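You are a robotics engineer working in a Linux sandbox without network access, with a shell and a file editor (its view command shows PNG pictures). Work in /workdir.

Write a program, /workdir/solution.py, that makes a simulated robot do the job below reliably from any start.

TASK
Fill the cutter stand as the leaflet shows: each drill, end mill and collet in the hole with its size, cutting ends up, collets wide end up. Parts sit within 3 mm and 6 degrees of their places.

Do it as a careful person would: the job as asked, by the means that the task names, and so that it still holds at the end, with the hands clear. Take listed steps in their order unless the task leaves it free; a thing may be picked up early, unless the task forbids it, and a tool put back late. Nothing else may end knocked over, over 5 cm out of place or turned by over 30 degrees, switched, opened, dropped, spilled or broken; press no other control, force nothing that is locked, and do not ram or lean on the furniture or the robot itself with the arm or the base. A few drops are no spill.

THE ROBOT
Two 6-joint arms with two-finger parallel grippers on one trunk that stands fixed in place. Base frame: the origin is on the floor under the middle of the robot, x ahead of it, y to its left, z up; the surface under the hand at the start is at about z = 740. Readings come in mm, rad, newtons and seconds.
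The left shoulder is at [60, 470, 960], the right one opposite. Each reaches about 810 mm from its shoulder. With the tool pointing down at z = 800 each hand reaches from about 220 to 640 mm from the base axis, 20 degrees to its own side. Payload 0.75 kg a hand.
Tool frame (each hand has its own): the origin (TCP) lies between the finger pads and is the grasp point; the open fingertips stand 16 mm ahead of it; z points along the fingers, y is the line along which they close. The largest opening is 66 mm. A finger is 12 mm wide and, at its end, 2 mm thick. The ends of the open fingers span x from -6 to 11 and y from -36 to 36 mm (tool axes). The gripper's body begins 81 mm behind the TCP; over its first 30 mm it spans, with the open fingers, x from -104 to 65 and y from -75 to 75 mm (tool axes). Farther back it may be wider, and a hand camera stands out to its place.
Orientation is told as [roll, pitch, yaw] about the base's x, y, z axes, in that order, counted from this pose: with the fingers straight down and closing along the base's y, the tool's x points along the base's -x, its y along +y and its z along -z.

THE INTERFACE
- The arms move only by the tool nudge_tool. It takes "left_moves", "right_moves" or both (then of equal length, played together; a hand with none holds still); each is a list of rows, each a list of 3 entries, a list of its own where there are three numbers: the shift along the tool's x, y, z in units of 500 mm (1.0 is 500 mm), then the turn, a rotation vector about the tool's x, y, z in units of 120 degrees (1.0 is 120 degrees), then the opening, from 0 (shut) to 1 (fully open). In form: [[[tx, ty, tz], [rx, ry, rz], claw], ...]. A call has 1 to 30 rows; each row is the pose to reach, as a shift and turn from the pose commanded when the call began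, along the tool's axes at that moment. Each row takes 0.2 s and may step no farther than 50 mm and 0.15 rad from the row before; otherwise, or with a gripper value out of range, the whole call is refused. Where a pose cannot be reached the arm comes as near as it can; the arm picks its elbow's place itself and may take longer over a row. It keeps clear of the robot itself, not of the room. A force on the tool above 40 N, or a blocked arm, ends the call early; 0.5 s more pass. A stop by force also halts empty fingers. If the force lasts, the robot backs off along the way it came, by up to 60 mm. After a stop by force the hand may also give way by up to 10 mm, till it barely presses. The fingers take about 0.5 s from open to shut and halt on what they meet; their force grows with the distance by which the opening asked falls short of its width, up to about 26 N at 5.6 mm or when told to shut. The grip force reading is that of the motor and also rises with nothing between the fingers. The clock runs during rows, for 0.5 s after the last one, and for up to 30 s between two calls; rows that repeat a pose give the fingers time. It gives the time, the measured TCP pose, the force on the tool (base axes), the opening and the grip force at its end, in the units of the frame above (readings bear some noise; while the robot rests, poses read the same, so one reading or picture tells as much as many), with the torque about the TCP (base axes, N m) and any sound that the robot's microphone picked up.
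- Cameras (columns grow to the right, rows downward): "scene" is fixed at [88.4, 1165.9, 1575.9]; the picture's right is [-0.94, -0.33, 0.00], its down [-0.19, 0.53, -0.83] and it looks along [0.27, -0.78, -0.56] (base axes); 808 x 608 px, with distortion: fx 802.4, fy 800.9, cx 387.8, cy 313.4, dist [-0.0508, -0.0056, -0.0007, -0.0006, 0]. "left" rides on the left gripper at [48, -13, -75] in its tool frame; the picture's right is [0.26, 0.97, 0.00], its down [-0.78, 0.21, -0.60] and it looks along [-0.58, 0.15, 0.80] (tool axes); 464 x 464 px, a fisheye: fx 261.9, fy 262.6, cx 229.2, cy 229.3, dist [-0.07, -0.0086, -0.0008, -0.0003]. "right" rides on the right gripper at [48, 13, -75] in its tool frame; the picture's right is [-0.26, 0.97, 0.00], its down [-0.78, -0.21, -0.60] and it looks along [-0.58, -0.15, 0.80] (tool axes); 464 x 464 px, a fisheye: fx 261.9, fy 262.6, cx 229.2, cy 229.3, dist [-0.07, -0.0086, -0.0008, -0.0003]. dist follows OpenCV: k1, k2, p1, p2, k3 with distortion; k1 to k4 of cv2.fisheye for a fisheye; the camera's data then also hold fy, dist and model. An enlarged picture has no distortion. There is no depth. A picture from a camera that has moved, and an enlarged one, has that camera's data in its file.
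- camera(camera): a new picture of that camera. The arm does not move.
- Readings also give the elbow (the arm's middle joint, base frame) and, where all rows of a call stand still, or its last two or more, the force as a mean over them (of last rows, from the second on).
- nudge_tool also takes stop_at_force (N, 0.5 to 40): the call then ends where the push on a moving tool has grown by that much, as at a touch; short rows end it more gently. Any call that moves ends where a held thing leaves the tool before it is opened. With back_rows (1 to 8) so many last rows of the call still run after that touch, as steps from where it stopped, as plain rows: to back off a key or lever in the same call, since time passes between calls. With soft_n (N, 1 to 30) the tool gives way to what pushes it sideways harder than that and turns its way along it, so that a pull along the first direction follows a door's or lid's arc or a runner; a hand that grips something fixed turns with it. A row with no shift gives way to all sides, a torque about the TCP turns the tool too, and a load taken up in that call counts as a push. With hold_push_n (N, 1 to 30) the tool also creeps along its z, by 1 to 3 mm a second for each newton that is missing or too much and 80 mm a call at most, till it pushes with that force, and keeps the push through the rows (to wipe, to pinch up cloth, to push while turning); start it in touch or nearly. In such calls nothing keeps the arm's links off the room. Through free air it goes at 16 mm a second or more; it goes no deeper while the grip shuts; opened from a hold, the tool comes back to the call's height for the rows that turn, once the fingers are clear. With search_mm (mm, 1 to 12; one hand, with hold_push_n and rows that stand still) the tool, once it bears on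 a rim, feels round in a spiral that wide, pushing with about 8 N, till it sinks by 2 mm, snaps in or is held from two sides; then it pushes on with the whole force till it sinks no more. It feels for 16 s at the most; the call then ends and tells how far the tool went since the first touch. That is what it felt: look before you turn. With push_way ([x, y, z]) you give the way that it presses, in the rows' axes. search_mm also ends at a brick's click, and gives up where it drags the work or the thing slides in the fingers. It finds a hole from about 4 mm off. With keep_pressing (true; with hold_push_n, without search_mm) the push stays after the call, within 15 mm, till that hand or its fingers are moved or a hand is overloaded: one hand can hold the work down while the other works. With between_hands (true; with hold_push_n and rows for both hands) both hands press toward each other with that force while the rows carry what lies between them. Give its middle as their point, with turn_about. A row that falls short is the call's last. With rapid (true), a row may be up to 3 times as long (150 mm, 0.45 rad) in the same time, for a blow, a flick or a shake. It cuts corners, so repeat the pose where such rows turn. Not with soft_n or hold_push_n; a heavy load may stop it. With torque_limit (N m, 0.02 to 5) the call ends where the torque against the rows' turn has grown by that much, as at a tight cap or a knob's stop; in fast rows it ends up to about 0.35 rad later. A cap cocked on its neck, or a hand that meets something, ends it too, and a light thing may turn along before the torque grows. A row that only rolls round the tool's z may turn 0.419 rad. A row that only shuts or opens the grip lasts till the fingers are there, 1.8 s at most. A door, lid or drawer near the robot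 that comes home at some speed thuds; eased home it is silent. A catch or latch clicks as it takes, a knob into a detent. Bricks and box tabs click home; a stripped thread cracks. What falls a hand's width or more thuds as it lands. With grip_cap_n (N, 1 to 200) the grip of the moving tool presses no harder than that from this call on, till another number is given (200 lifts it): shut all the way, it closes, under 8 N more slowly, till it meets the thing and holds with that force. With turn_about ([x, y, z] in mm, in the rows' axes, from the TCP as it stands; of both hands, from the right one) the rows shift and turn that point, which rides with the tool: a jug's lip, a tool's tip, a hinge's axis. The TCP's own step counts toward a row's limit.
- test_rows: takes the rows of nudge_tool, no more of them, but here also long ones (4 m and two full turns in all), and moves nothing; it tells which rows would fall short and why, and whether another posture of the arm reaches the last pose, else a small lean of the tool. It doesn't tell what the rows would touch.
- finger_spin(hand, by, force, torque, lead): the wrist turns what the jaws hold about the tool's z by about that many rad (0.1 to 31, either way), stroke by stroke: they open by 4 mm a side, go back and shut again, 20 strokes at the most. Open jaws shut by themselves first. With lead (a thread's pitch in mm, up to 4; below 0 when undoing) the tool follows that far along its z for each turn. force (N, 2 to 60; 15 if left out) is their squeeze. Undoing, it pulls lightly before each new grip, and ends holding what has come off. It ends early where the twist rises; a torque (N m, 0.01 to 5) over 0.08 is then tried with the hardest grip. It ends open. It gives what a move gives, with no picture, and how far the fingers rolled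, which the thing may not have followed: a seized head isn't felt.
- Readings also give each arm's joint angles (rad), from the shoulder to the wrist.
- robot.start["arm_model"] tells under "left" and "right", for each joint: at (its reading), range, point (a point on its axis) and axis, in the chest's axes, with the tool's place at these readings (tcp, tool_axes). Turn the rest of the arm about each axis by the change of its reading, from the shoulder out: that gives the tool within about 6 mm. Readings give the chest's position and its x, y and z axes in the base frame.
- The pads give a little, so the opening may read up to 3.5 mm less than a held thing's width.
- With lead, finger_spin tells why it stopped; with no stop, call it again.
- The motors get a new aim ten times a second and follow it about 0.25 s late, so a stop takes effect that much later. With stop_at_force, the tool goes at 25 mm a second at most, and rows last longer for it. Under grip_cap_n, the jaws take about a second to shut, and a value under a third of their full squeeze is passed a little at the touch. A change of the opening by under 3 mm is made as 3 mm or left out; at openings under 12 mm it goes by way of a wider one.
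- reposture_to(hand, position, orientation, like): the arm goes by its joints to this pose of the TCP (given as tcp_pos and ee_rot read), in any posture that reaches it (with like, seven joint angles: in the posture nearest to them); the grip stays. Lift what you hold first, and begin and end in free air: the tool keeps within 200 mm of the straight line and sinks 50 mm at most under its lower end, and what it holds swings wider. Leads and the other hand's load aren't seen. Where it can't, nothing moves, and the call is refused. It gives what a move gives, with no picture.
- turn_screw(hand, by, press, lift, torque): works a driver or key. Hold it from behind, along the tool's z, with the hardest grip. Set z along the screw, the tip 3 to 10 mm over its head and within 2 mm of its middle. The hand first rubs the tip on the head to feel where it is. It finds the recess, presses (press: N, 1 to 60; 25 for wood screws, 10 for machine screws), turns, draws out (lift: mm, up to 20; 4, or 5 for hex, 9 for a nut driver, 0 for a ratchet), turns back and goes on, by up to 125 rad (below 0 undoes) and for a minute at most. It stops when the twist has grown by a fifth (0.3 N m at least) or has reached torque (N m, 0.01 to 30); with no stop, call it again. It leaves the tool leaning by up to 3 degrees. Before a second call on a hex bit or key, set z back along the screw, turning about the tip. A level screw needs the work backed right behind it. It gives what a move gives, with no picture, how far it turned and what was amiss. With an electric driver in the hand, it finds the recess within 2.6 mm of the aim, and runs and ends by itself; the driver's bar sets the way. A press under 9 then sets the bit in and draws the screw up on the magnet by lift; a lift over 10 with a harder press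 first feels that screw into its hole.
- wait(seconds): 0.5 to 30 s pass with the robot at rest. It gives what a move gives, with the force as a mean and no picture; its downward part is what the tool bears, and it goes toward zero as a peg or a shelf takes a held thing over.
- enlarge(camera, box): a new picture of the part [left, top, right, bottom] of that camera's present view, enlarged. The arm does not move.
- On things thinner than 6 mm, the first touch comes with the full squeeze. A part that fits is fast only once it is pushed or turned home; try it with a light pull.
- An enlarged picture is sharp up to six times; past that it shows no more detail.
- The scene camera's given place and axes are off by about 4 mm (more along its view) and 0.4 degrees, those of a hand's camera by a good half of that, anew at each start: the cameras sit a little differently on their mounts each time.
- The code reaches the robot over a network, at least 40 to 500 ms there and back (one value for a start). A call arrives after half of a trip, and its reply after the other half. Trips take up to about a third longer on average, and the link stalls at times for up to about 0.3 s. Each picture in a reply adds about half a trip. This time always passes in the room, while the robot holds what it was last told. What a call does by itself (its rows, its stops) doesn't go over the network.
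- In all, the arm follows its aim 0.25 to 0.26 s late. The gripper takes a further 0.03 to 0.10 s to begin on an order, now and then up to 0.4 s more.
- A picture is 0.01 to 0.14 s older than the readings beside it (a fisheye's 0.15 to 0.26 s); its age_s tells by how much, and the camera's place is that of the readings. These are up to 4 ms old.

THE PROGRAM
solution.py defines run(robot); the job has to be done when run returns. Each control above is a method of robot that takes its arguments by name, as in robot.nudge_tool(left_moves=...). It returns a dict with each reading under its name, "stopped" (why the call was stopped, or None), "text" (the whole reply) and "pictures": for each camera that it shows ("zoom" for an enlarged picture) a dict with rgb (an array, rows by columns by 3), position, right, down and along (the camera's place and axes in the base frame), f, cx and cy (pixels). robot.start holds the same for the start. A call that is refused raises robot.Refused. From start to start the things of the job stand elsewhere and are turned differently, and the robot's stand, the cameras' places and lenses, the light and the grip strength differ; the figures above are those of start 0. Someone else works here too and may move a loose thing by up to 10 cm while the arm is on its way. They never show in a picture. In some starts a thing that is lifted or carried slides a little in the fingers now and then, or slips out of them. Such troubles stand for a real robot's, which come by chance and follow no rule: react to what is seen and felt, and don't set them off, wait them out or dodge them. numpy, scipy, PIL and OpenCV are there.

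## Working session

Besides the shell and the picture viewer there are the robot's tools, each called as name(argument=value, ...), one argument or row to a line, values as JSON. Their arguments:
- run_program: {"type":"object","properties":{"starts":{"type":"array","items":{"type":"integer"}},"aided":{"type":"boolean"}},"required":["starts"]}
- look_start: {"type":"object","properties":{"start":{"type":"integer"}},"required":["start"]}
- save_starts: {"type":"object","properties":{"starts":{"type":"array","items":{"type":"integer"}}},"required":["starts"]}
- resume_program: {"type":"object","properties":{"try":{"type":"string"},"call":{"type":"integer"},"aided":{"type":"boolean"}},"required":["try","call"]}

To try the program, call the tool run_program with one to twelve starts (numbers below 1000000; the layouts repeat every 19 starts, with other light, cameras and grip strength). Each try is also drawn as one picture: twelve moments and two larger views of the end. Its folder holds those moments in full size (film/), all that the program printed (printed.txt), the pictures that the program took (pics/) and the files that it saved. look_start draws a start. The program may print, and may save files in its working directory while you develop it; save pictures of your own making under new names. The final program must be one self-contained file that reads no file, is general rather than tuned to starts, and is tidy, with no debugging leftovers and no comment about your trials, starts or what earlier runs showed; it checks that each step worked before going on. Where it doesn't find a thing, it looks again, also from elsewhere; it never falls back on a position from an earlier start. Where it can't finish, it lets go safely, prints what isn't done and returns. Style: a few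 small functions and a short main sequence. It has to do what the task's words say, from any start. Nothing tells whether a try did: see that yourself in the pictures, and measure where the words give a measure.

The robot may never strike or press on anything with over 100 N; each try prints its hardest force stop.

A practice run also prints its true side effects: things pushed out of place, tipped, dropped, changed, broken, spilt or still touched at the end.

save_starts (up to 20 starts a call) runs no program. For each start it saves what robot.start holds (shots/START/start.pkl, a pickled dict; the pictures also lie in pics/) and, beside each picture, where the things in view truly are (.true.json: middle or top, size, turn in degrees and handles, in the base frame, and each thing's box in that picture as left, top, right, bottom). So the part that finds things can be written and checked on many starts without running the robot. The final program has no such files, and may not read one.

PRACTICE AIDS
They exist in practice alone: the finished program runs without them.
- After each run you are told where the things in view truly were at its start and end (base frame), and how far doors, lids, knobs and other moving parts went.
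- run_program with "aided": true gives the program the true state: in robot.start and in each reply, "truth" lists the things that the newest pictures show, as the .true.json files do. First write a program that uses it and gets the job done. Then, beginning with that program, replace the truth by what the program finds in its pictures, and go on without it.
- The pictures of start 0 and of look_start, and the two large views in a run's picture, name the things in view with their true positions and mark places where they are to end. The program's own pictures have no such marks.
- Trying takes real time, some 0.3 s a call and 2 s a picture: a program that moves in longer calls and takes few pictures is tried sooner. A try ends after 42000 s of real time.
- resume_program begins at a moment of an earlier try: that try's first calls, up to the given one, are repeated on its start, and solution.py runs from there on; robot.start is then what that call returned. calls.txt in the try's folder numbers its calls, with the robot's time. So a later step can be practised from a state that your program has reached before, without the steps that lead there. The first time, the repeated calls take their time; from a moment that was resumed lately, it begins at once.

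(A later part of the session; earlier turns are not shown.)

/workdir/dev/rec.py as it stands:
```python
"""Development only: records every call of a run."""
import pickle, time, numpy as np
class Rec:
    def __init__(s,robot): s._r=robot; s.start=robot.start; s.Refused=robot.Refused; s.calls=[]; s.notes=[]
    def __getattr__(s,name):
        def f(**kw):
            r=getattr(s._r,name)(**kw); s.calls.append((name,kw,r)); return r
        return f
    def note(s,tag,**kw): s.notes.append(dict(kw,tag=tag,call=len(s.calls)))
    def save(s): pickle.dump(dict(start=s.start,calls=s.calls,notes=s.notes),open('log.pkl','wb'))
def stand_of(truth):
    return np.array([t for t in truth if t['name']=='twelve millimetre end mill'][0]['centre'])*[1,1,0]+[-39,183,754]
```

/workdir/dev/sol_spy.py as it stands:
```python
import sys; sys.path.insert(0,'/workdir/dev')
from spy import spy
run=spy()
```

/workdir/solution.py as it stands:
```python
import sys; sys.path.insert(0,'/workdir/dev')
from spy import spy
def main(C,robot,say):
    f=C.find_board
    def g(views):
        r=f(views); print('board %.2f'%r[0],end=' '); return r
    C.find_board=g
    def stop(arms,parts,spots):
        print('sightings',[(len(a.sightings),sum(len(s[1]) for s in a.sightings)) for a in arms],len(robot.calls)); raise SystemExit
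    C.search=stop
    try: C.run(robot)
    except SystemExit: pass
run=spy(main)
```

```bash
cd /workdir && sed -n 860,1290p dev/core.py
```

```text
    def grip(self, opening):
        self.opening = float(np.clip(opening, 0, MAX_OPENING))
        self.send([self.command] * 4)

    def rest_joints(self, inward=0.0):
        return backward(self.links, pose(facing(0, 0), [270, 0, 90])) - [self.sign * inward, 0, 0, 0, 0, 0]

    def park(self):
        self.go(self.tool(self.rest_joints()))


# ---------------------------------------------------------------- a cutter in the fingers

def edge_strength(profiles, step):
    """How sharply the colour changes along each profile (rows by samples by colours), from 0 to 1."""
    slope = np.linalg.norm(np.gradient(profiles, axis=1), axis=2) / step
    return slope / (slope + 6)


def straight_edges(view, line, side, across, pixel):
    """The straight edges beside a line of points: each one's offsets at the line's ends, and its strength."""
    step = across[1] - across[0]
    strip = view.sample(line[:, None] + across[:, None] * side)
    strength = edge_strength(strip.reshape(len(line) // 5, 5, -1, 3).mean(1), step / pixel)
    share, slants = np.linspace(-0.5, 0.5, len(strength)), np.arange(-0.8, 0.8, step / np.ptp(across) * 2) * np.ptp(across) / 2
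    votes = np.mean([np.interp(across + s * slants[:, None], across, row, 0, 0) for s, row in zip(share, strength)], 0)
    peaks = np.argwhere(votes[1:-1, 1:-1] == cv2.dilate(votes, np.ones((9, 5)))[1:-1, 1:-1]) + 1
    edges = []
    for i, j in peaks[np.argsort(-votes[tuple(peaks.T)])[:12]]:
        middle = across[j] + step * vertex(*votes[i, j - 1:j + 2])
        slant = slants[i] + step * vertex(*votes[i - 1:i + 2, j])
        edges.append((middle + slant * share[[0, -1]], votes[i, j]))
    return edges


def rim_points(eye, ends, radius, angles):
    """Points on a foot's rim; the angles (degrees) count from its side toward the eye."""
    axis = axis_of(ends)
    side = unit(np.cross(axis, eye - ends[0]))
    angles = np.radians(angles)[:, None]
    return ends[0] + (radius - 0.15) * (np.cos(angles) * np.cross(side, axis) + np.sin(angles) * side)


class ShankFit:
    """Finds a held cutter in the tool's frame, from its shank's outline and from where it was thought to be."""

    def __init__(self, part, ends, spread):
        self.prior, self.radius, self.spread = ends, part.radius, np.array(spread)
        self.slimming = 0.3 if part.kind == DRILL else -0.9  # pixels by which its outline looks too narrow
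        self.reach = (5 * EZ - ends[0]) @ axis_of(ends)
        self.x = np.zeros(5)  # in spreads: shift and lean across the pads; shift, swivel and slide along them
        self.cues = {}

    def ends(self, x=None):
        across, lean, shift, swivel, slide = (self.x if x is None else x) * self.spread
        axis = axis_of(self.prior)
        pivot, normal = self.prior[0] + self.reach * axis, np.cross(axis, EY)
        R = turn(swivel * EY + lean * normal)
        return (self.prior + slide * axis - pivot) @ R.T + pivot + across * EY + shift * normal

    def misfit(self, x):
        return np.concatenate([x[:3], x[3:] / (1 + x[3:] ** 2 / 4) ** 0.25] + [cue(x) for cue in self.cues.values()])

    def add(self, name, cue):
        self.cues[name] = cue
        self.x = least_squares(self.misfit, self.x, method="lm").x

    def use_sides(self, view, stretch, leeway):
        """Take in the two sides along a stretch of the shank, sought within leeway (mm); tells the weaker one's strength."""
        eye, ends = view.place[:3, 3], self.ends()
        axis = axis_of(ends)
        side = unit(np.cross(axis, eye - ends[0]))
        line = ends[0] + np.linspace(*stretch, 100)[:, None] * axis
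        pixel = 1 / np.linalg.norm(view.pixels(line[50] + side) - view.pixels(line[50]))

        def offsets(x):
            ends = self.ends(x)
            normal = unit(np.cross(axis_of(ends), eye - ends[0]))
            toward = np.cross(normal, axis_of(ends))
            sine = self.radius / ((eye - ends[0]) @ toward)
            planes = [normal * np.sqrt(1 - sine**2) + sign * sine * toward for sign in (-1, 1)]
            return np.concatenate([(eye - line[[2, -3]]) @ n / (side @ n) for n in planes])

        def errors(expected, seen):
            """How far the middle line is off at its two ends, and the width and its taper."""
            weights = np.array([[1.25, 0, -0.5, 1], [0, 1.25, -0.5, -1], [1.25, 0, 0.5, -1], [0, 1.25, 0.5, 1]])
            return (expected - seen) @ weights / pixel - [0, 0, self.slimming, 0]

        across = np.arange(-leeway, leeway, 0.4 * pixel)
        left, right = (straight_edges(view, line, side, across + sign * self.radius, pixel) for sign in (-1, 1))
        pairs = np.array([np.append(a, b) for a, _ in left for b, _ in right])
        strengths = np.array([(a, b) for _, a in left for _, b in right])
        choice = (-np.inf,)
        for swivel in range(-12, 13, 3) if not self.cues else [0]:
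            x = self.x + [0, 0, 0, swivel, 0]
            slopes = np.array([errors(offsets(x + d), 0) - errors(offsets(x - d), 0) for d in np.eye(5) / 2])
            misses = errors(offsets(x), pairs)
            doubts = (misses @ inverse(np.eye(4) + 3 * slopes.T @ slopes) * misses).sum(1)
            worth = strengths.sum(1) - 0.04 * doubts - 0.2 * (swivel != 0)
            choice = max(choice, (worth.max(), worth.argmax(), swivel))
        self.x[3] += choice[2]
        self.add("sides", lambda x: errors(offsets(x), pairs[choice[1]]))
        return strengths[choice[1]].min()

    def scan(self, view, angle, start, stop):
        """The foot's rim about an angle, moved along the shank pixel by half pixel: its points and the edges there."""
        axis = axis_of(self.ends())
        rim = rim_points(view.place[:3, 3], self.ends(), self.radius, angle + np.linspace(-62, 62, 25))
        pixel = 1 / np.linalg.norm(view.pixels(rim[12] + axis) - view.pixels(rim[12]))
        points = rim[:, None] + np.arange(start, stop, -0.5 * pixel)[:, None] * axis
        return points[12], view.sample(points), pixel

    def add_foot(self, view, angle, point, pixel):
        eye, axis = view.place[:3, 3], axis_of(self.ends())
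        ray = unit(point - eye)
        normal = unit(axis - (axis @ ray) * ray) / (0.1 + 0.3 * pixel)
        self.add("foot", lambda x: (rim_points(eye, self.ends(x), self.radius, [angle]) - eye) @ normal)

    def use_outer_rim(self, view, leeway):
        """Take in where the foot stands out against the mat, sought within leeway (mm); tells how sharply."""
        ends = self.ends()
        angle = 0 if (view.place[:3, 3] - ends[0]) @ axis_of(ends) > 0 else 180
        points, colours, pixel = self.scan(view, angle, leeway, -leeway)
        strength = edge_strength(colours, 0.5).mean(0)
        peak = (strength - 0.15 * np.linspace(-1, 1, len(points)) ** 2).argmax()
        self.add_foot(view, angle, points[peak], pixel)
        return strength[peak]

    def use_first_rim(self, view, inside):
        """Take in the first edge met along the plain shank, from `inside` the foot on; tells whether there is one."""
        points, colours, pixel = self.scan(view, 0, inside, -14)
        colours = cv2.GaussianBlur(colours, (0, 0), sigmaX=2.5, sigmaY=1.5)
        slope = np.median(np.linalg.norm(np.gradient(colours, axis=1), axis=2), 0)
        grain = max(np.median(slope[:len(slope) // 2]), 0.12)
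        needed = np.minimum(5 + 0.6 * np.abs(np.linspace(inside, -14, len(slope))), 10)
        edges = np.flatnonzero(view.shows(points) & (slope > needed * grain))
        if len(edges):
            self.add_foot(view, 0, points[edges[0] + slope[edges[0]:edges[0] + 8].argmax()], pixel)
        return len(edges) > 0


# ---------------------------------------------------------------- choosing grasps and poses

def grasp_of(part, reach, lean, ahead=5.0):
    """A part's ends in the tool's frame: held `reach` from its foot, the fingers leaning toward the foot."""
    axis = -np.array([np.cos(np.radians(lean)), 0, np.sin(np.radians(lean))])
    return part.lying(ahead * EZ - reach * axis, axis)


def frame_of(ends, side):
    x = axis_of(ends)
    z = unit(np.cross(x, side))
    return pose(np.array([x, np.cross(z, x), z]).T, ends[0])


def holding(ends, grasp, spin):
    """The tool poses at which a part so grasped has these ends; spin (degrees) turns the hand round it."""
    axis = axis_of(ends)
    side = EY if abs(axis[2]) > 0.9 else np.cross(EZ, axis)
    return frame_of(ends, side) @ pose(turn(EX, np.radians(spin)), np.zeros(3)) @ inverse(frame_of(grasp, EY))


def rating(arm, stages, opening, enough, but=None):
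    """Above 0 where the arm can take all the poses of a move; 1 with room to spare in joints and around."""
    score = np.min([joint_room(arm.solve(T)) for T in stages], axis=0) / 0.2
    fit = np.flatnonzero(score > 0)
    if len(fit):
        balls = hand_balls(arm.sign, round(opening))
        gap = np.min([arm.clearance(T[fit], balls, but) for T in stages], axis=0) / enough - 0.15
        score[fit] = np.minimum(np.minimum(score[fit], gap), 1) + 0.05 * np.clip(np.minimum(score[fit], gap), 0, 2)
    for stop in arm.stops:
        score[(score > 0) & (np.abs(stages[0] - stop)[:, :3] < [0.2, 0.2, 0.2, 45]).all((1, 2))] *= 0.5
    return score


def pick_opening(part):
    return 2 * part.radius + (20 if part.kind == COLLET and not part.upright else 13)


def release_opening(part):
    return 2 * part.radius + (8 if part.kind == COLLET else 11)


def pick_pose(arm, part, grasp, but=None):
    """The best pose for taking a part with this grasp, and its rating."""
    spin = np.arange(-120, 121, 10.0) if part.upright else np.arange(-30, 31, 5.0)
    T = holding(part.ends, grasp, spin)
    score = rating(arm, [T, shifted(T, 15 * EZ), shifted(T, 40 * EZ)], pick_opening(part), 4.0, but or part)
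    score -= np.abs(spin) * (0.0005 if part.upright else 0.008)
    return T[score.argmax()], score.max()


def put_pose(arm, part, grasp, ends):
    """The best pose for standing a part so grasped at these ends, and its rating."""
    spin = np.arange(-90, 91, 5.0)
    T = holding(ends, grasp, spin)
    stages = [T, shifted(T, (HOLE_DEPTH[part.kind] + 14) * EZ), drawn_back(T, 35)]
    score = rating(arm, stages, release_opening(part), 4.0 if part.kind == COLLET else 8.0, part)
    score -= np.abs(spin) * 0.001
    return T[score.argmax()], score.max()


def grasps(part):
    """Grasps with which a part can be stood in its hole."""
    if part.kind == COLLET and part.upright:
        return [grasp_of(part, 31, lean) for lean in (80, 70, 60, 50, 40)]
    if part.kind == COLLET:
        return [grasp_of(part, 26, lean, ahead) for lean in (36, 44, 52) for ahead in (8, 11)]
    reaches = (44, 50, 56, 62, 70) if part.kind == DRILL else part.length * np.array([0.915, 0.86, 0.8])
    return [grasp_of(part, reach, lean) for reach in reaches for lean in (24, 28, 32, 36, 42)]


def passing_grasps(part, ahead):
    """Grasps for moving a part; on a cutter they leave room for the other hand."""
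    if part.kind == COLLET:
        return grasps(part) + [grasp_of(part, 25, lean, ahead) for lean in (-32, -12, 8, 22) if not part.upright]
    if part.kind == MILL:
        return [grasp_of(part, part.length / 2 + along, lean, ahead) for along in (-3, -1, 1, 3) for lean in (0, -10, -20, -30)]
    return [grasp_of(part, max(part.length / 2 + 6, 72) + along, lean, ahead) for along in (0, 4, 8) for lean in (20, 10, 0, -10)]


def hand_gaps(giver, taker, grasp, turns):
    """The room between the two hands on one part, for each turn (degrees) of the taker round it.

    Fingers that open along the same line could push each other off the part, so they need more.
    """
    T = holding(giver.grasp, grasp, turns)
    balls = hand_balls(taker.sign, round(pick_opening(giver.held)))
    theirs = hand_balls(giver.sign, round(release_opening(giver.held)))
    stages = T, drawn_back(T, 20), shifted(T, 20 * EZ)
    gaps = np.min([ball_gap(apply(P, balls[:, :3]), balls[:, 3], theirs).min(-1) for P in stages], axis=0)
    return gaps - 4 * T[:, 1, 1] ** 2


def best_offer(giver, taker):
    """The best rating and grasp with which the other hand can take a held cutter and stand it in its hole."""
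    part, turns = giver.held, np.arange(0, 360, 30.0)
    return best((min(put_pose(taker, part, g, part.home())[1], hand_gaps(giver, taker, g, turns).max() / 8 - 0.2), g)
                for g in grasps(part))


def meeting(giver, taker, grasp):
    """The giver's pose, and the taker's as seen from the giver, for handing a part over low above the mat."""
    spin = np.arange(0, 360, 15.0)
    offers = holding(giver.grasp, grasp, spin)
    gaps = np.clip(hand_gaps(giver, taker, grasp, spin) / 8 - 0.2, -1, 1)
    middle = np.clip((giver.root(giver.errors) + taker.root(taker.errors))[1, 3] / 2, -100, 100)
    yaw, tilt, roll, x, y, z = choices(giver.sign * np.arange(-110, -19, 15), np.arange(30, 91, 15),
                                       np.arange(-120, 121, 20), [-120], middle + np.array([-60, 0]), [140, 190])
    G = pose(facing(yaw, tilt, roll), np.c_[x, y, z])
    T = G[:, None] @ offers[gaps > 0]
    rooms = [np.minimum(joint_room(arm.solve(P)), joint_room(arm.solve(drawn_back(P, 60))))
             for arm, P in ((giver, G[:, None]), (taker, T))]
    score = np.minimum(np.minimum(*rooms) / 0.3, gaps[gaps > 0]) - (np.abs(roll) / 600 + z / 500)[:, None]
    for i, k in zip(*np.unravel_index(np.argsort(-score, axis=None)[:300], score.shape)):
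        if min(rooms[0][i, 0], rooms[1][i, k]) > 0 and all(
                arm.clearance(np.array([P, drawn_back(P, 60)]), arm.balls()).min() > 28
                for arm, P in ((giver, G[i]), (taker, T[i, k]))):
            return G[i], offers[gaps > 0][k]
    raise Trouble("the hands cannot meet")


# ---------------------------------------------------------------- getting to know the place

def locate_board(robot, arms):
    """Find the board in the scene camera's pictures; while the arms hide much of it, turn them and look again."""
    views = []
    for inward in (0, 0.8, -0.7):
        for arm in arms:
            arm.swing([arm.rest_joints(inward)])
        picture = robot.camera(camera="scene")["pictures"]["scene"]
        views.append(View(picture, camera_pose(picture)))
        score, stand = find_board(views)
        if score > 0.6:
            break
    if score < 0.3:
        raise Trouble("the board is not to be seen")
    for arm in arms:
        arm.swing([arm.rest_joints()])
        arm.base = inverse(stand)


def label_view(arm, visited):
    """A pose that looks at the stand from a posture as unlike the visited ones as can be."""
    yaw, tilt, roll, y, height = choices(np.arange(-70, 71, 20), [-20, 0, 20, 40], [-30, 0, 30], [-70, 0, 70], [120, 180])
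    R = facing(yaw, tilt, roll)
    sight = R @ [0.05, 0, 1]
    T = pose(R, np.c_[0 * y - 20, y, 0 * y + 36] + sight / np.minimum(sight[:, 2:], -0.3) * height[:, None])
    q = arm.solve(T)
    fit = (joint_room(q) > 0.15) & (T[:, 0, 3] < 20) & (np.abs(q[:, 3]) < 1.7) & (np.abs(q[:, 5]) < 2.2)
    fit[fit] = arm.clearance(T[fit], arm.balls()) > 45
    if not fit.any():
        raise Trouble(f"the stand is out of the {arm.side} hand's reach")
    if visited:
        worth = np.linalg.norm((q[:, None] - visited) * [2, 2, 1, 1, 1, 0.7], axis=2).min(1)
    else:
        worth = 0.2 * height - np.abs(tilt - 10) - np.abs(roll) - 0.3 * np.abs(yaw) - 0.1 * np.abs(y)
    return T[fit][worth[fit].argmax()]


def calibrate(arm):
    """Learn from the stand's labels where the hand truly is when the motors tell a pose."""
    visited = []
    while len(arm.sightings) < 9 and len(visited) < 20:
        T = label_view(arm, visited)
        visited.append(arm.solve(T))
        try:
            arm.go(T, margin=40)
        except Trouble as trouble:
            print(f"Leaving out a view of the stand: {trouble}")
            continue
        view = arm.look()
        if not (len(arm.sightings) > 2 and arm.learn(view, (8, 3), 5)):
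            arm.learn(view, (40, 8, 3), 6)
    if len(arm.sightings) < 6:
        raise Trouble(f"the {arm.side} hand cannot read the stand's labels")


# ---------------------------------------------------------------- looking for the parts

# Places to look at: the drills' rack, then the whole mat
SPOTS = np.array([[-40, 230], [-40, 335]] + [[x, y] for y in (-320, -200, -70, 100, 300) for x in (50, -110)], float)


def view_pose(arm, spot):
    """The best pose for looking down on a spot of the mat, and its rating."""
    yaw, tilt, far = choices(np.arange(-60, 61, 20), np.arange(0, 51, 10), [230, 280])
    R = facing(yaw, tilt)
    T = pose(R, np.append(spot, 18) - far[:, None] * (R @ [-0.05, 0, 1]) - R @ arm.eye()[:3, 3])
    room = np.minimum(joint_room(arm.solve(T)) / 0.15, arm.clearance(T, arm.balls()) / 30 - 1)
    score = np.minimum(room, 1) - tilt / 100 - np.abs(yaw) / 300 + far / 500
    return T[score.argmax()], score.max()


def box_round(ends, margin):
    return (ends[:, None] + margin * np.vstack([np.eye(3), -np.eye(3)])).reshape(-1, 3)


def explained(view, point, parts):
    """Whether what shows at a point is one of these parts."""
    sight = np.linspace(view.place[:3, 3], at_height(view, point, 0), 150)
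    return any(rod_distance(sight, p.ends, p.radius).min() < 2 for p in parts if p.ends is not None)


def on_sight(arm, point, height):
    """Where the hand camera's line of sight through a point comes down to a height above the mat or the wood."""
    eye = (arm.tool() @ arm.eye())[:3, 3]
    sight = eye + np.linspace(0, eye[2] / (eye - point)[2], 1000)[:, None] * (point - eye)
    return sight[np.argmax(sight[:, 2] < floor_under(sight) + height)]


def identify_collet(arm, top):
    """Tell from a close picture which collet has its top here, and note its place."""
    for top, bore, _ in find_bores(arm.zoom(box_round(top[None], 17), 40), top, 5, 0.35)[:1]:
        part = min((p for p in arm.parts if p.kind == COLLET), key=lambda p: abs(p.size - bore))
        if not part.seated:
            part.ends = part.lying(top - part.length * EZ, EZ)
            return part


def locate_fallen(arm, middle, reach):
    """The score and the ends of a collet that lies on its side within reach of a point."""
    return find_fallen(arm.zoom(box_round(middle[None], 20 + reach), 40), middle, reach, 0.4)


def resting_ends(arm, view, ends, part):
    """The true ends of a cutter that is seen at these: in a rack's grooves, or as low as other things let it lie."""
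    line = np.linspace(*ends, 60)
    if abs(axis_of(ends)[1]) < 0.15 and any(all(within(line, rail).any() for rail in rails) for rails in RAILS.values()):
        return at_height(view, ends, 11.8 + 0.707 * part.size)
    heights = np.transpose(choices(*[part.radius + np.arange(0, 70, 1.5)] * 2))
    tries = at_height(view, ends, heights[..., None])
    lines = np.linspace(tries[:, 0], tries[:, 1], 40, axis=1)
    gaps = [lines[..., 2] - floor_under(lines) + 0.7]
    gaps += [rod_distance(lines, ends, radius) + 2 for ends, radius in arm.obstacles(part) if axis_of(ends)[2] < 0.9]
    return tries[np.argmin(heights.mean(1) + 20 * np.maximum(part.radius - np.min(gaps, axis=(0, 2)), 0))]


def identify_cutter(arm, bar):
    """Tell from a close picture, by its colour, length and width, which cutter a bar is, and note its place."""
    view = arm.zoom(box_round(bar.ends, 16))
    bar = trace_bar(view, bar.ends.mean(0), axis_of(bar.ends))
    if bar is None or not bar.whole:
        return None
    places = {p: resting_ends(arm, view, bar.ends, p) for p in arm.parts
              if p.kind == (MILL if bar.gold else DRILL) and not p.seated}

    def misfit(part):
        length = np.linalg.norm(np.diff(places[part], axis=0))
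        return np.hypot((length + 1 - part.length) / 2, (bar.width + 1 - part.size) / 1.5)

    part = min(places, key=misfit, default=None)
    if part and misfit(part) < 3:
        part.ends = part.lying(places[part][0], axis_of(places[part]))
        return part


def look_at(arms, spot, known):
    """Look down on a spot and note the loose parts there; those that are in the set `known` are passed over."""
    arm = max(arms, key=lambda a: view_pose(a, spot)[1])
    arm.other.park()
    arm.grip(MAX_OPENING)
    arm.go(view_pose(arm, spot)[0], margin=30)
    view = arm.look()
    arm.learn(view, least=4)
    for top, _, _ in find_bores(view, np.append(spot, LENGTHS[COLLET, 6]), 150, 0.8):
        if not explained(view, top, known):
            raised = on_sight(arm, top, top[2])
            known |= {identify_collet(arm, raised if within(raised, STEPS, -6) else top)} - {None}
    for bar in find_bars(view, np.append(spot, 18), 170):
        new = [not explained(view, point, known) for point in np.linspace(*bar.ends, 7)]
        if bar.whole and np.linalg.norm(np.diff(bar.ends, axis=0)) > 48 and sum(new) > 3:
            known |= {identify_cutter(arm, bar)} - {None}
    return arm, view


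def look_for_fallen(arm, view, spot, known, part):
    """See whether a lump of steel in a view is the missing collet, lying on its side."""
    for point in find_lumps(view, np.append(spot, 12), 130):
        if part.ends is None and not explained(view, point, known):
            score, ends = locate_fallen(arm, on_sight(arm, point, 12), 12)
            part.ends = ends if score > 0.44 else None


def search(arms, wanted, spots):
    """Look at one spot after the other till all the wanted parts are found."""
    known = {p for p in arms[0].parts if p.seated}
    for spot in spots:
        if all(p.ends is not None for p in wanted):
            return
```

```bash
cd /workdir && sed -n 1290,1711p dev/core.py
```

```text
            return
        try:
            arm, view = look_at(arms, spot, known)
            if [p.kind for p in wanted] == [COLLET]:
                look_for_fallen(arm, view, spot, known, *wanted)
        except Trouble as trouble:
            print(f"Could not look at a part of the mat: {trouble}")


# ---------------------------------------------------------------- checks

IN_HAND_SPREAD = [1.2, 0.015, 1.3, 0.035, 1.5]


def fits_gap(arm, part, slack=2.5):
    return abs(arm.reading("finger_gap") + 1.2 - 2 * part.radius) < (3.0 if part.kind == COLLET else slack)


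def check_place(arm, part, T):
    """From above the pose T for taking a part, see that it is still there, and just where."""
    view = arm.look()
    if part.kind == COLLET and part.upright:
        found = find_bores(view, part.ends[1], 12, 0.5)
        if found and identify_collet(arm, found[0][0]) is part:
            return
    elif part.kind == COLLET:
        score, ends = locate_fallen(arm, part.ends.mean(0), 6)
        if score > 0.3 and axis_of(ends) @ axis_of(part.ends) > 0.9:
            part.ends = ends
            return
    else:
        fit = ShankFit(part, apply(inverse(T), part.ends), [2, 0.02, 0.7, 0.01, 2])
        if fit.use_sides(view.told_in(T), (2, 25), 5) > 0.45 and fit.use_outer_rim(view.told_in(T), 7) > 0.55:
            part.ends = apply(T, fit.ends())
            return
    found_here_again = part.lost_at is not None and np.linalg.norm(part.ends.mean(0)[:2] - part.lost_at) < 3
    if not found_here_again:
        part.lose()
        raise Trouble(f"the {part} is not where it was")


def check_held(arm):
    if not fits_gap(arm, arm.held):
        raise Trouble(f"the {arm.held} has left the fingers")


def shank_view(arm):
    """A close picture of the held cutter's shank, told in the tool's frame."""
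    shank = apply(arm.tool(), arm.grasp[0] + np.outer([-8, 30], axis_of(arm.grasp)))
    view = arm.zoom(box_round(shank, arm.held.radius + 4))
    return view.told_in(view.tool)


def measure_shank(view, part, grasp):
    """A held cutter's ends in the tool's frame; None if its shank is not made out."""
    fit = ShankFit(part, grasp, IN_HAND_SPREAD)
    length = min(30, fit.reach - 9)
    fit.use_sides(view, (length / 3, length), 4.5)
    for leeway in (2.5, 1.2):
        if not fit.use_first_rim(view, 0.65 * length):
            return None
        strength = fit.use_sides(view, (2, length), leeway)
    return fit.ends() if strength > 0.35 else None


def check_grasp(arm):
    """See that the part is still held, and measure how a cutter lies in the fingers; if in doubt, from elsewhere too."""
    for shift in ([-6, 0, 14], [6, 0, 14], None):
        arm.learn(arm.look(), least=2)
        check_held(arm)
        if arm.held.kind == COLLET:
            return
        before, ends = arm.grasp, measure_shank(shank_view(arm), arm.held, arm.grasp)
        if ends is not None:
            arm.grasp = ends
        if shift is None or ends is not None and np.linalg.norm(ends[0] - before[0]) < 3.5:
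            return
        arm.slide(shifted(arm.tool(), shift))


def has_swivelled(arm):
    """Whether a cutter that should be part way into its hole has turned in the fingers instead."""
    if arm.held.kind == COLLET:
        return False
    fit = ShankFit(arm.held, arm.grasp, IN_HAND_SPREAD)
    fit.use_sides(shank_view(arm), (15, min(35, fit.reach - 7)), 4.5)
    return axis_of(fit.ends()) @ axis_of(arm.grasp) < np.cos(0.18)


def shows_seated(arm, part):
    """Whether the hand's camera shows a part standing in its hole."""
    view, home = arm.look(), part.home()
    if part.kind == COLLET:
        found = find_bores(arm.zoom(box_round(home[1:], 17), 40), home[1], 4, 0.35)
        return any(abs(bore - part.size) < 1 for _, bore, _ in found)
    if part.kind == MILL:
        flutes = np.linspace(home[1] - 13 * EZ, home[1] - 3 * EZ, 10)[:, None] + np.outer(np.linspace(-2, 2, 9), EY)
        return metal(view, flutes)[1].mean() > 0.4
    fit = ShankFit(part, apply(inverse(view.tool), [part.hole, home[1]]), [0.8, 0.015, 0.8, 0.015, 0.1])
    return fit.use_sides(view.told_in(view.tool), (2, 40), 2.5) > 0.64


def check_seat(arm, part):
    """From beside a part's hole, and if in doubt from higher up, see whether it stands there."""
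    part.seated = shows_seated(arm, part)
    if not part.seated:
        arm.slide(shifted(arm.tool(), 20 * EZ))
        part.seated = shows_seated(arm, part)
    part.ends = part.home() if part.seated else None


def look_in_hole(arms, part):
    """See whether a lost part has ended up in its hole."""
    standing = Part(part.kind, part.size, part.home())
    _, T, arm = best((*put_pose(arm, part, g, standing.ends)[::-1], arm) for arm in arms for g in grasps(standing))
    arm.other.park()
    arm.grip(release_opening(part))
    arm.go(drawn_back(T, 50))
    check_seat(arm, part)


def find_again(arms, part):
    """Look for a part where it was last known, and from there outward."""
    middle = np.zeros(2) if part.lost_at is None else np.clip(part.lost_at, *MAT[:, :2])
    spots = np.vstack([SPOTS, SPOTS + [25, 50], middle])
    spots = spots[np.argsort(np.linalg.norm(spots - middle, axis=1))]
    if part.kind != COLLET:
        search(arms, [part], spots[:3])
    if part.ends is None and np.linalg.norm(middle - part.hole[:2]) < 30:
        look_in_hole(arms, part)
    search(arms, [part], spots)
    if part.ends is None:
        raise Trouble(f"the {part} is not to be found")


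# ---------------------------------------------------------------- handling a part

# Where to aim beside a hole's middle, try after try: along the fingers and across them
ASIDES = [(0, 0), (0, 0), (1.3, 0), (-1.3, 0), (0, 1.2), (0, -1.2), (2.5, 0), (-2.5, 0)]
PUSH_DRIFT = 0.7  # how far the soft arm strays outward as it goes down


def close_on(arm, part):
    """Shut the fingers on a part and check by their gap that they have it."""
    arm.grip(0)
    if not fits_gap(arm, part, 3.0 if arm.other.held is part else 1.2):
        gap = arm.reading("finger_gap")
        arm.grip(pick_opening(part))
        arm.slide(drawn_back(arm.tool(), 45))
        if arm.other.held is not part:
            part.lose()
        raise Trouble(f"the fingers shut to {gap} mm on the {part}")
    arm.held, arm.grasp = part, apply(inverse(arm.tool()), part.ends) * [1, 0, 1]


def let_go(arm, back=35):
    """Open the fingers and draw them off the part."""
    part, arm.held = arm.held, None
    arm.grip(release_opening(part))
    arm.slide(drawn_back(arm.tool(), back))


def take(arm, part, grasp):
    """Pick a part up from where it lies or stands."""
    arm.other.park()
    arm.grip(pick_opening(part))
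    T = pick_pose(arm, part, grasp)[0]
    arm.go(shifted(T, 35 * EZ))
    check_place(arm, part, T)
    T, score = pick_pose(arm, part, grasp)
    if score < -0.1:
        raise Trouble(f"there is no room to take the {part}")
    arm.slide(shifted(T, 12 * EZ))
    near_floor = apply(T, 16 * EZ)[2] - floor_under(T[:3, 3]) < 3
    arm.slide(shifted(T, -2 * near_floor * EZ), 4, in_air=not near_floor)
    close_on(arm, part)
    part.first_place = part.ends if part.first_place is None else part.first_place
    arm.slide(shifted(T, 40 * EZ), in_air=False)
    check_held(arm)


def hand_over(giver, taker):
    """Pass a cutter from one hand to the other."""
    part = giver.held
    G, offer = meeting(giver, taker, best_offer(giver, taker)[1])
    giver.go(G)
    check_grasp(giver)
    T = giver.tool() @ offer
    taker.grip(pick_opening(part))
    taker.go(drawn_back(T, 45))
    check_held(giver)
    taker.slide(drawn_back(T, 15))
    taker.slide(T, 4)
    part.ends = apply(giver.tool(), giver.grasp)
    close_on(taker, part)
    let_go(giver, 55)
    check_held(taker)
    giver.park()


def sink(arm, T, slack):
    """Lower the held part to a pose, stirring it where it catches; tells whether it got within slack of it."""
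    def lag():
        return apply(arm.tool() - T, arm.grasp[0])[2]

    arm.slide(T, 2.5, in_air=False)
    if lag() > slack:
        arm.stir(shifted(T, 2 * EZ), shifted(T, -2 * EZ), arm.grasp[0])
    check_held(arm)
    return lag() < slack


def enter_hole(arm, mouth):
    """From the pose with the part's foot in its hole's mouth, get it 11 mm in; tells whether it went."""
    arm.slide(shifted(mouth, 5 * EZ), 3)
    return sink(arm, shifted(mouth, -6 * EZ), 2.3) and sink(arm, shifted(mouth, -11 * EZ), 4)


def reachable_put(arm, ends):
    T, score = put_pose(arm, arm.held, arm.grasp, ends)
    if score < -0.1:
        raise Trouble(f"the {arm.held} cannot be stood up as it is held")
    return T


def lower_home(arm):
    """From above its hole, bring the held part down into it; tells whether it went."""
    part = arm.held
    for attempt, (along, across) in enumerate(ASIDES):
        check_grasp(arm)
        H = reachable_put(arm, part.home())
        aside = (along * np.cross(H[:3, 1], EZ) + across * H[:3, 1]) * (2 if part.kind == COLLET else 1)
        mouth = shifted(H, HOLE_DEPTH[part.kind] * EZ + aside + PUSH_DRIFT * arm.inward(H))
        if enter_hole(arm, mouth) and (attempt > 3 or not has_swivelled(arm)):
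            if part.kind != COLLET:
                sink(arm, shifted(H, 3 * EZ), 8)
            return True
        arm.slide(shifted(mouth, 12 * EZ), 4, in_air=False)
    return False


def insert(arm):
    """Stand the held part in its hole."""
    part = arm.held
    arm.other.park()
    arm.go(shifted(reachable_put(arm, part.home()), (HOLE_DEPTH[part.kind] + 12) * EZ))
    if not lower_home(arm):
        if part.kind == COLLET:
            set_down(arm)
        raise Trouble(f"the {part} does not go into its hole")
    part.ends, part.lost_at = part.home(), part.hole[:2]
    let_go(arm)
    check_seat(arm, part)
    if not part.seated:
        raise Trouble(f"the {part} does not stand in its hole")


def best_pick(arms, part, but):
    """The best rating, arm and grasp for picking a part up to move it; shallow grasps only where deep ones do not fit."""
    return best((min(pick_pose(arm, part, g, but)[1], most), arm, g) for arm in arms
                for ahead, most in ((8, 2), (11, 0.14), (14, 0.12)) for g in passing_grasps(part, ahead))


def best_way(arms, part, but):
    """The best rating, arm and grasp for taking a part so that it gets home without being put down."""
    puts = [(put_pose(arm, but, g, part.home())[1], arm, g) for arm in arms for g in grasps(part)]
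    way = best((min(score, pick_pose(arm, part, g, but)[1]), arm, g) for score, arm, g in puts)
    givers = [arm for arm in arms if any(score > 0 and taker is not arm for score, taker, _ in puts)]
    if way[0] < 0.3 and part.kind != COLLET and givers:
        return best([way, best_pick(givers, part, but)])
    return way


def relay_spot(arm):
    """The ends at which a hand can best put its part down, so that it can be brought home from there."""
    part = arm.held

    def worth(ends, most):
        moved, line = Part(part.kind, part.size, ends), np.linspace(*ends, 9)
        room = min([rod_distance(line, *rod).min() for rod in arm.obstacles(part)] + [99])
        here = min(pick_pose(arm, moved, arm.grasp, part)[1], room / 45 - 0.3)
        onward = best_way([arm, arm.other], moved, part)[0] if here > 0 else here
        return min(here, max(onward, 0.01 * here), most) + 0.01 * min(here, onward)

    if part.kind == COLLET:
        steady = [part.lying(np.array([x, y, 0.0]), EZ) for x in (-120, -150) for y in range(-150, 121, 45)]
        rolling = [fallen_collet([-125, y, 12], heading) for y in (-100, -30, 40, 110) for heading in (80, 180, 280)]
    else:
        steady = [part.first_place]
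        rolling = [part.lying(np.array([-130, y - way * part.length / 2, part.radius]), way * EY)
                   for y in (-90, 0, 70) for way in (-1, 1)]
    return best([(worth(ends, 2), ends) for ends in steady] + [(worth(ends, 0.1), ends) for ends in rolling])[1]


def set_down(arm):
    """Put the held part down in a free place."""
    part, ends = arm.held, relay_spot(arm)
    T = pick_pose(arm, Part(part.kind, part.size, ends), arm.grasp, part)[0]
    arm.other.park()
    arm.go(shifted(T, 25 * EZ))
    check_held(arm)
    arm.slide(shifted(T, -1.0 * EZ), 3, in_air=False)
    part.ends = ends
    let_go(arm)


def fetch(arms, part):
    """Pick a part up: so that it can be brought home, else so that it can be put down in a better place."""
    way = best_way(arms, part, part)
    if way[0] < (0.3 if part.kind == COLLET else 0):
        way = best([way, best_pick(arms, part, part)])
    score, arm, grasp = way
    if score > 0:
        take(arm, part, grasp)
        return
    near = [p for p in arm.parts if p.kind == COLLET and p is not part and p.ends is not None and not p.seated
            and rod_distance(p.ends[1], part.ends, part.radius) < 60]
    if not near:
        raise Trouble(f"no hand can take the {part}")
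    persist(step_aside, arms, min(near, key=lambda p: rod_distance(p.ends[1], part.ends, part.radius)))


def holder(arms, part):
    return next((arm for arm in arms if arm.held is part), None)


def step_home(arms, part):
    """Do what brings a part nearer to its hole; tells whether it is there."""
    arm = holder(arms, part)
    if arm is None:
        (find_again if part.ends is None else fetch)(arms, part)
    elif put_pose(arm, part, arm.grasp, part.home())[1] > 0.1:
        insert(arm)
    elif part.kind != COLLET and best_offer(arm, arm.other)[0] > 0:
        hand_over(arm, arm.other)
    else:
        set_down(arm)
    return part.seated


def step_aside(arms, part):
    """Do what brings a collet out of the way; tells whether it is there."""
    arm = holder(arms, part)
    if arm:
        set_down(arm)
    elif part.ends is None:
        find_again(arms, part)
    else:
        _, taker, grasp = best_pick(arms, part, part)
        take(taker, part, grasp)
    return arm is not None


def recover(arms):
    """After a step has failed: note what has left the fingers, and lift the hands clear."""
    for arm in arms:
        arm.reply = arm.robot.wait(seconds=0.5)
        if arm.held and not fits_gap(arm, arm.held, 3.0):
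            part, arm.held = arm.held, None
            if arm.other.held is not part:
                part.ends = apply(arm.tool(), arm.grasp)
                part.lose()
    for arm in sorted(arms, key=lambda a: a.held is not None):
        if arm.leeway(arm.joints()) < 8:
            arm.slide(shifted(arm.tool(), 35 * EZ) if arm.held else drawn_back(arm.tool(), 40), in_air=False)


def persist(step, arms, part):
    """Repeat a step till it tells that it is done; after too many tries or troubles, put the part down and give up."""
    troubles = 0
    for tries in range(30):
        try:
            if troubles < 6 and tries < 24:
                if step(arms, part):
                    return
            elif holder(arms, part):
                set_down(holder(arms, part))
        except Trouble as trouble:
            print(f"Trouble: {trouble}")
            troubles += 1
            with contextlib.suppress(Trouble):
                recover(arms)
    if holder(arms, part):
        raise Trouble(f"there is no safe place for the {part}")


# ---------------------------------------------------------------- the job

ORDER = ([(DRILL, size) for size in (9, 8, 7, 6, 12, 11, 10)] + [(MILL, size) for size in range(16, 5, -2)]
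         + [(COLLET, size) for size in range(6, 17, 2)])


def behind_stand(part):
    """Whether a part is a collet that the cutters would shut in, once they stand."""
    return part.kind == COLLET and part.ends is not None and part.ends[0, 0] > 0 and abs(part.ends[0, 1]) < 175


def fill_stand(robot, arms, parts):
    locate_board(robot, arms)
    for arm in arms:
        calibrate(arm)
        arm.park()
    search(arms, parts, SPOTS)
    for part in filter(behind_stand, parts):
        persist(step_aside, arms, part)
    for part in parts:
        persist(step_home, arms, part)


def run(robot):
    parts = [Part(*name) for name in ORDER]
    left, right = arms = [Arm(robot, side, parts) for side in ("left", "right")]
    left.other, right.other = right, left
    try:
        fill_stand(robot, arms, parts)
    except (Trouble, robot.Refused) as trouble:
        print(f"Giving up: {trouble}")
    for arm in arms:
        with contextlib.suppress(Trouble, robot.Refused):
            arm.park()
    missing = [str(part) for part in parts if not part.seated]
    print(f"Not in the stand: {', '.join(missing)}" if missing else "All parts stand in their holes.")
```

```bash
cd /workdir && cp dev/sol_spy.py solution.py && cat dev/spy.py && cat dev/sum.py
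```

```text
"""Development only: runs core with logging of its steps."""
import sys; sys.path.insert(0,'/workdir/dev')
import core, traceback, time, pickle
from core import *
from rec import *
np.set_printoptions(precision=1,suppress=True,linewidth=200)
W=dict(zip(range(6,17),'six seven eight nine ten eleven twelve thirteen fourteen fifteen sixteen'.split()))
def true_of(truth,p):
    n=f"{W[p.size]} millimetre {'jobber drill' if p.kind==DRILL else p.kind}"
    return next((t for t in truth or [] if t['name']==n),None)
import copy
def desc(g):
    ax=axis_of(g); t=-g[0,0]/ax[0]; return '%.0f/%.0f/%.0f'%(t,np.degrees(np.arctan2(-ax[2],-ax[0])),(g[0]+t*ax)[2])
def snapshot(arms):
    parts=arms[0].parts
    return copy.deepcopy(dict(parts=[dict(p.__dict__) for p in parts],arms=[dict({k:v for k,v in a.__dict__.items() if k not in('robot','parts','other','held','reply')},held=None if a.held is None else parts.index(a.held)) for a in arms]))
def restore(C,robot,snap):
    parts=[C.Part(d['kind'],d['size']) for d in snap['parts']]
    for p,d in zip(parts,snap['parts']):
        p.__dict__.update(copy.deepcopy(d))
        if 'taken_from' in d: p.first_place=d['taken_from']; p.lost_at=None if isinstance(d['last_seen'],tuple) else d['last_seen']
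    arms=[C.Arm(robot,s,parts) for s in('left','right')]; arms[0].other,arms[1].other=arms[::-1]
    for a,d in zip(arms,snap['arms']): a.__dict__.update(copy.deepcopy(d)); a.held=None if d['held'] is None else parts[d['held']]
    return arms,parts
def resumed(run,call,main):
    def m(C,robot,say):
        L=pickle.load(open(f'/workdir/runs/{run}/snaps.pkl','rb')); robot.start=L['start']
        arms,parts=restore(C,robot,L['snaps'][call]); arms[0].reply=arms[1].reply=robot.wait(seconds=.5)
        main(C,robot,say,arms,parts)
    return spy(m,run)
def spy(main=None,source=None):
  def run(robot):
    import importlib; importlib.reload(core); C=core
    robot=Rec(robot); out=open('out.txt','w'); t0=time.time()
    def say(*a): print(f'[{len(robot.calls)}]',*a,file=out,flush=True)
    def pr(*a): say('PRINT',*a); print(*a)
    C.print=pr
    start=pickle.load(open(f'/workdir/runs/{source}/snaps.pkl','rb'))['start'] if source else robot.start; snaps={}
    S=stand_of(start['truth'])+[.6,0,0] if start.get('truth') else None
    def err(p,ends):
        for c in robot.calls[::-1][:3]:
            t=true_of(c[2].get('truth'),p)
            if t and S is not None: return 'err',np.array(t['centre'])-S-ends.mean(0),'dtilt %.0f'%(t['tilt']-np.degrees(np.arccos(np.clip(axis_of(ends)[2],-1,1))))
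        return ()
    def hook(obj,name,after=None,before=None):
        f=getattr(obj,name)
        def g(*a,**k):
            if before: before(*a,**k)
            r=f(*a,**k)
            if after: after(r,*a,**k)
            return r
        setattr(obj,name,g)
    st={'ctx':None,'fit':[]}
    def viewed(v,arm,pic):
        robot.note('view',side=arm.side,ctx=st['ctx'],lens=pic,place=v.place,tool=v.tool,opening=v.opening,tint=v.tint,held=arm.held and (arm.held.kind,arm.held.size),grasp=arm.grasp,
                   parts={(p.kind,p.size):(p.ends,p.seated) for p in arm.parts},S=S); st['v']=v
    hook(C.Arm,'view_of',viewed)
    def learnt(r,arm,v,*a,**k):
        n=robot.notes[-1]
        if n['tag']=='view' and n['lens'] is v.lens: n['place'],n['tool']=v.place,v.tool
    hook(C.Arm,'learn',learnt)
    for name in ('calibrate','look_at','check_place','check_grasp','shows_seated','has_swivelled'):
        hook(C,name,before=lambda *a,name=name,**k: st.update(ctx=(name,*[(x.kind,x.size) for x in a if isinstance(x,C.Part)]),fit=[]))
    hook(C.ShankFit,'use_sides',lambda r,*a: st['fit'].append(round(float(r),2))); hook(C.ShankFit,'use_outer_rim',lambda r,*a: st['fit'].append(round(float(r),2))); hook(C.ShankFit,'use_first_rim',lambda r,*a: r or st['fit'].append('norim'))
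    hook(C,'trace_bar',lambda r,*a: st.update(bar=r)); hook(C,'find_bores',lambda r,*a: st.update(bores=r))
    hook(C,'calibrate',lambda r,arm: say('cal',arm.side,len(arm.sightings),arm.errors[18:21]))
    hook(C,'look_at',before=lambda arms,spot,known: say('look',spot))
    hook(C,'identify_collet',lambda p,arm,top: say('  collet',p,top[:2],[(round(b,1),round(float(s),2)) for _,b,s in st['bores']],*(err(p,p.ends) if p else ())))
    def cut(p,arm,bar):
        b=st['bar']; say('  cutter',p,bar.ends[:,:2].ravel(),b and b.whole,*(('dL %.1f dw %.1f'%(np.linalg.norm(np.diff(C.resting_ends(arm,st['v'],b.ends,p),axis=0))-p.length,b.width-p.size),*err(p,p.ends)) if p else ()))
    hook(C,'identify_cutter',cut)
    hook(C,'take',before=lambda arm,p,g: say('take',arm.side[0],p,p.ends.ravel(),desc(g)))
    hook(C,'check_place',lambda r,arm,p,T: say('  pre',st['fit'],*err(p,p.ends)))
    hook(C,'close_on',lambda r,arm,p: say('  gap',arm.side[0],arm.reading('finger_gap')))
    hook(C,'check_grasp',before=lambda arm,*a: st.update(g=arm.grasp),after=lambda r,arm,*a: say('  held',arm.side[0],st['fit'],'foot moved',arm.grasp[0]-st['g'][0],'gap',arm.reading('finger_gap'),*err(arm.held,apply(arm.tool(),arm.grasp))))
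    hook(C,'sink',lambda r,arm,*a: say('  sink',r,'stirred' if st.pop('stir',0) else '',apply(arm.tool(),arm.grasp[0])-arm.held.hole))
    hook(C.Arm,'stir',lambda *a: st.update(stir=1)); hook(C.ShankFit,'add',lambda r,f,*a: st.update(x=f.x*f.spread*[1,57,1,57,1]))
    hook(C,'has_swivelled',lambda r,arm: arm.held.kind==COLLET or say('  swivelled',r,st['fit'],st['x']))
    hook(C,'shows_seated',lambda r,arm,p: say('  seated',p,r,st['fit'],*err(p,p.home())))
    hook(C,'hand_over',before=lambda *a: say('  hand over')); hook(C,'relay_spot',lambda e,arm: say('  set down',e.ravel()))
    hook(C,'locate_fallen',lambda r,arm,pt,reach: say('  fallen? %.2f'%r[0],r[1].mean(0),'heading %.0f'%np.degrees(np.arctan2(*axis_of(r[1])[1::-1]))))
    for name in ('step_home','step_aside'): hook(C,name,before=lambda arms,p: snaps.update({len(robot.calls):snapshot(arms)}))
    def sent(*a,**k):
        t=robot.calls[-1][2]['text']
        for line in t.split('\n'):
            if any(w in line for w in ('heard','leant','stopped in','out of reach')): say('  !!',line[:200])
    f=C.Arm.send
    def send(self,*a,**k):
        try: f(self,*a,**k)
        finally: sent()
    C.Arm.send=send
    try: (main or (lambda C,r,say: C.run(r)))(C,robot,say)
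    except Exception: say(traceback.format_exc()); print('CRASH',traceback.format_exc()[-400:])
    finally: say('real time %.0f'%(time.time()-t0)); robot.save(); pickle.dump(dict(start=start,snaps=snaps),open('snaps.pkl','wb'))
  return run
"""usage: sum.py NNN - a short account of each try of a batch"""
import sys,glob,re,numpy as np
for r in sorted(glob.glob(f'/workdir/runs/{sys.argv[1]}_*')):
    t=open(r+'/out.txt').read().split('\n')
    print(r.split('/')[-1],'retries',sum('sink False' in l or 'swivelled True' in l for l in t),'handovers',sum('hand over' in l for l in t),'set downs',sum('set down' in l for l in t))
    for l in t:
        m=re.search(r'moved \[(.*?)\]',l)
        if 'PRINT' in l or '!!' in l or 'Error' in l or ('seated' in l and 'False' in l) or 'norim' in l or (m and np.linalg.norm(np.array(m.group(1).split(),float))>5): print('   ',l[:150])
```

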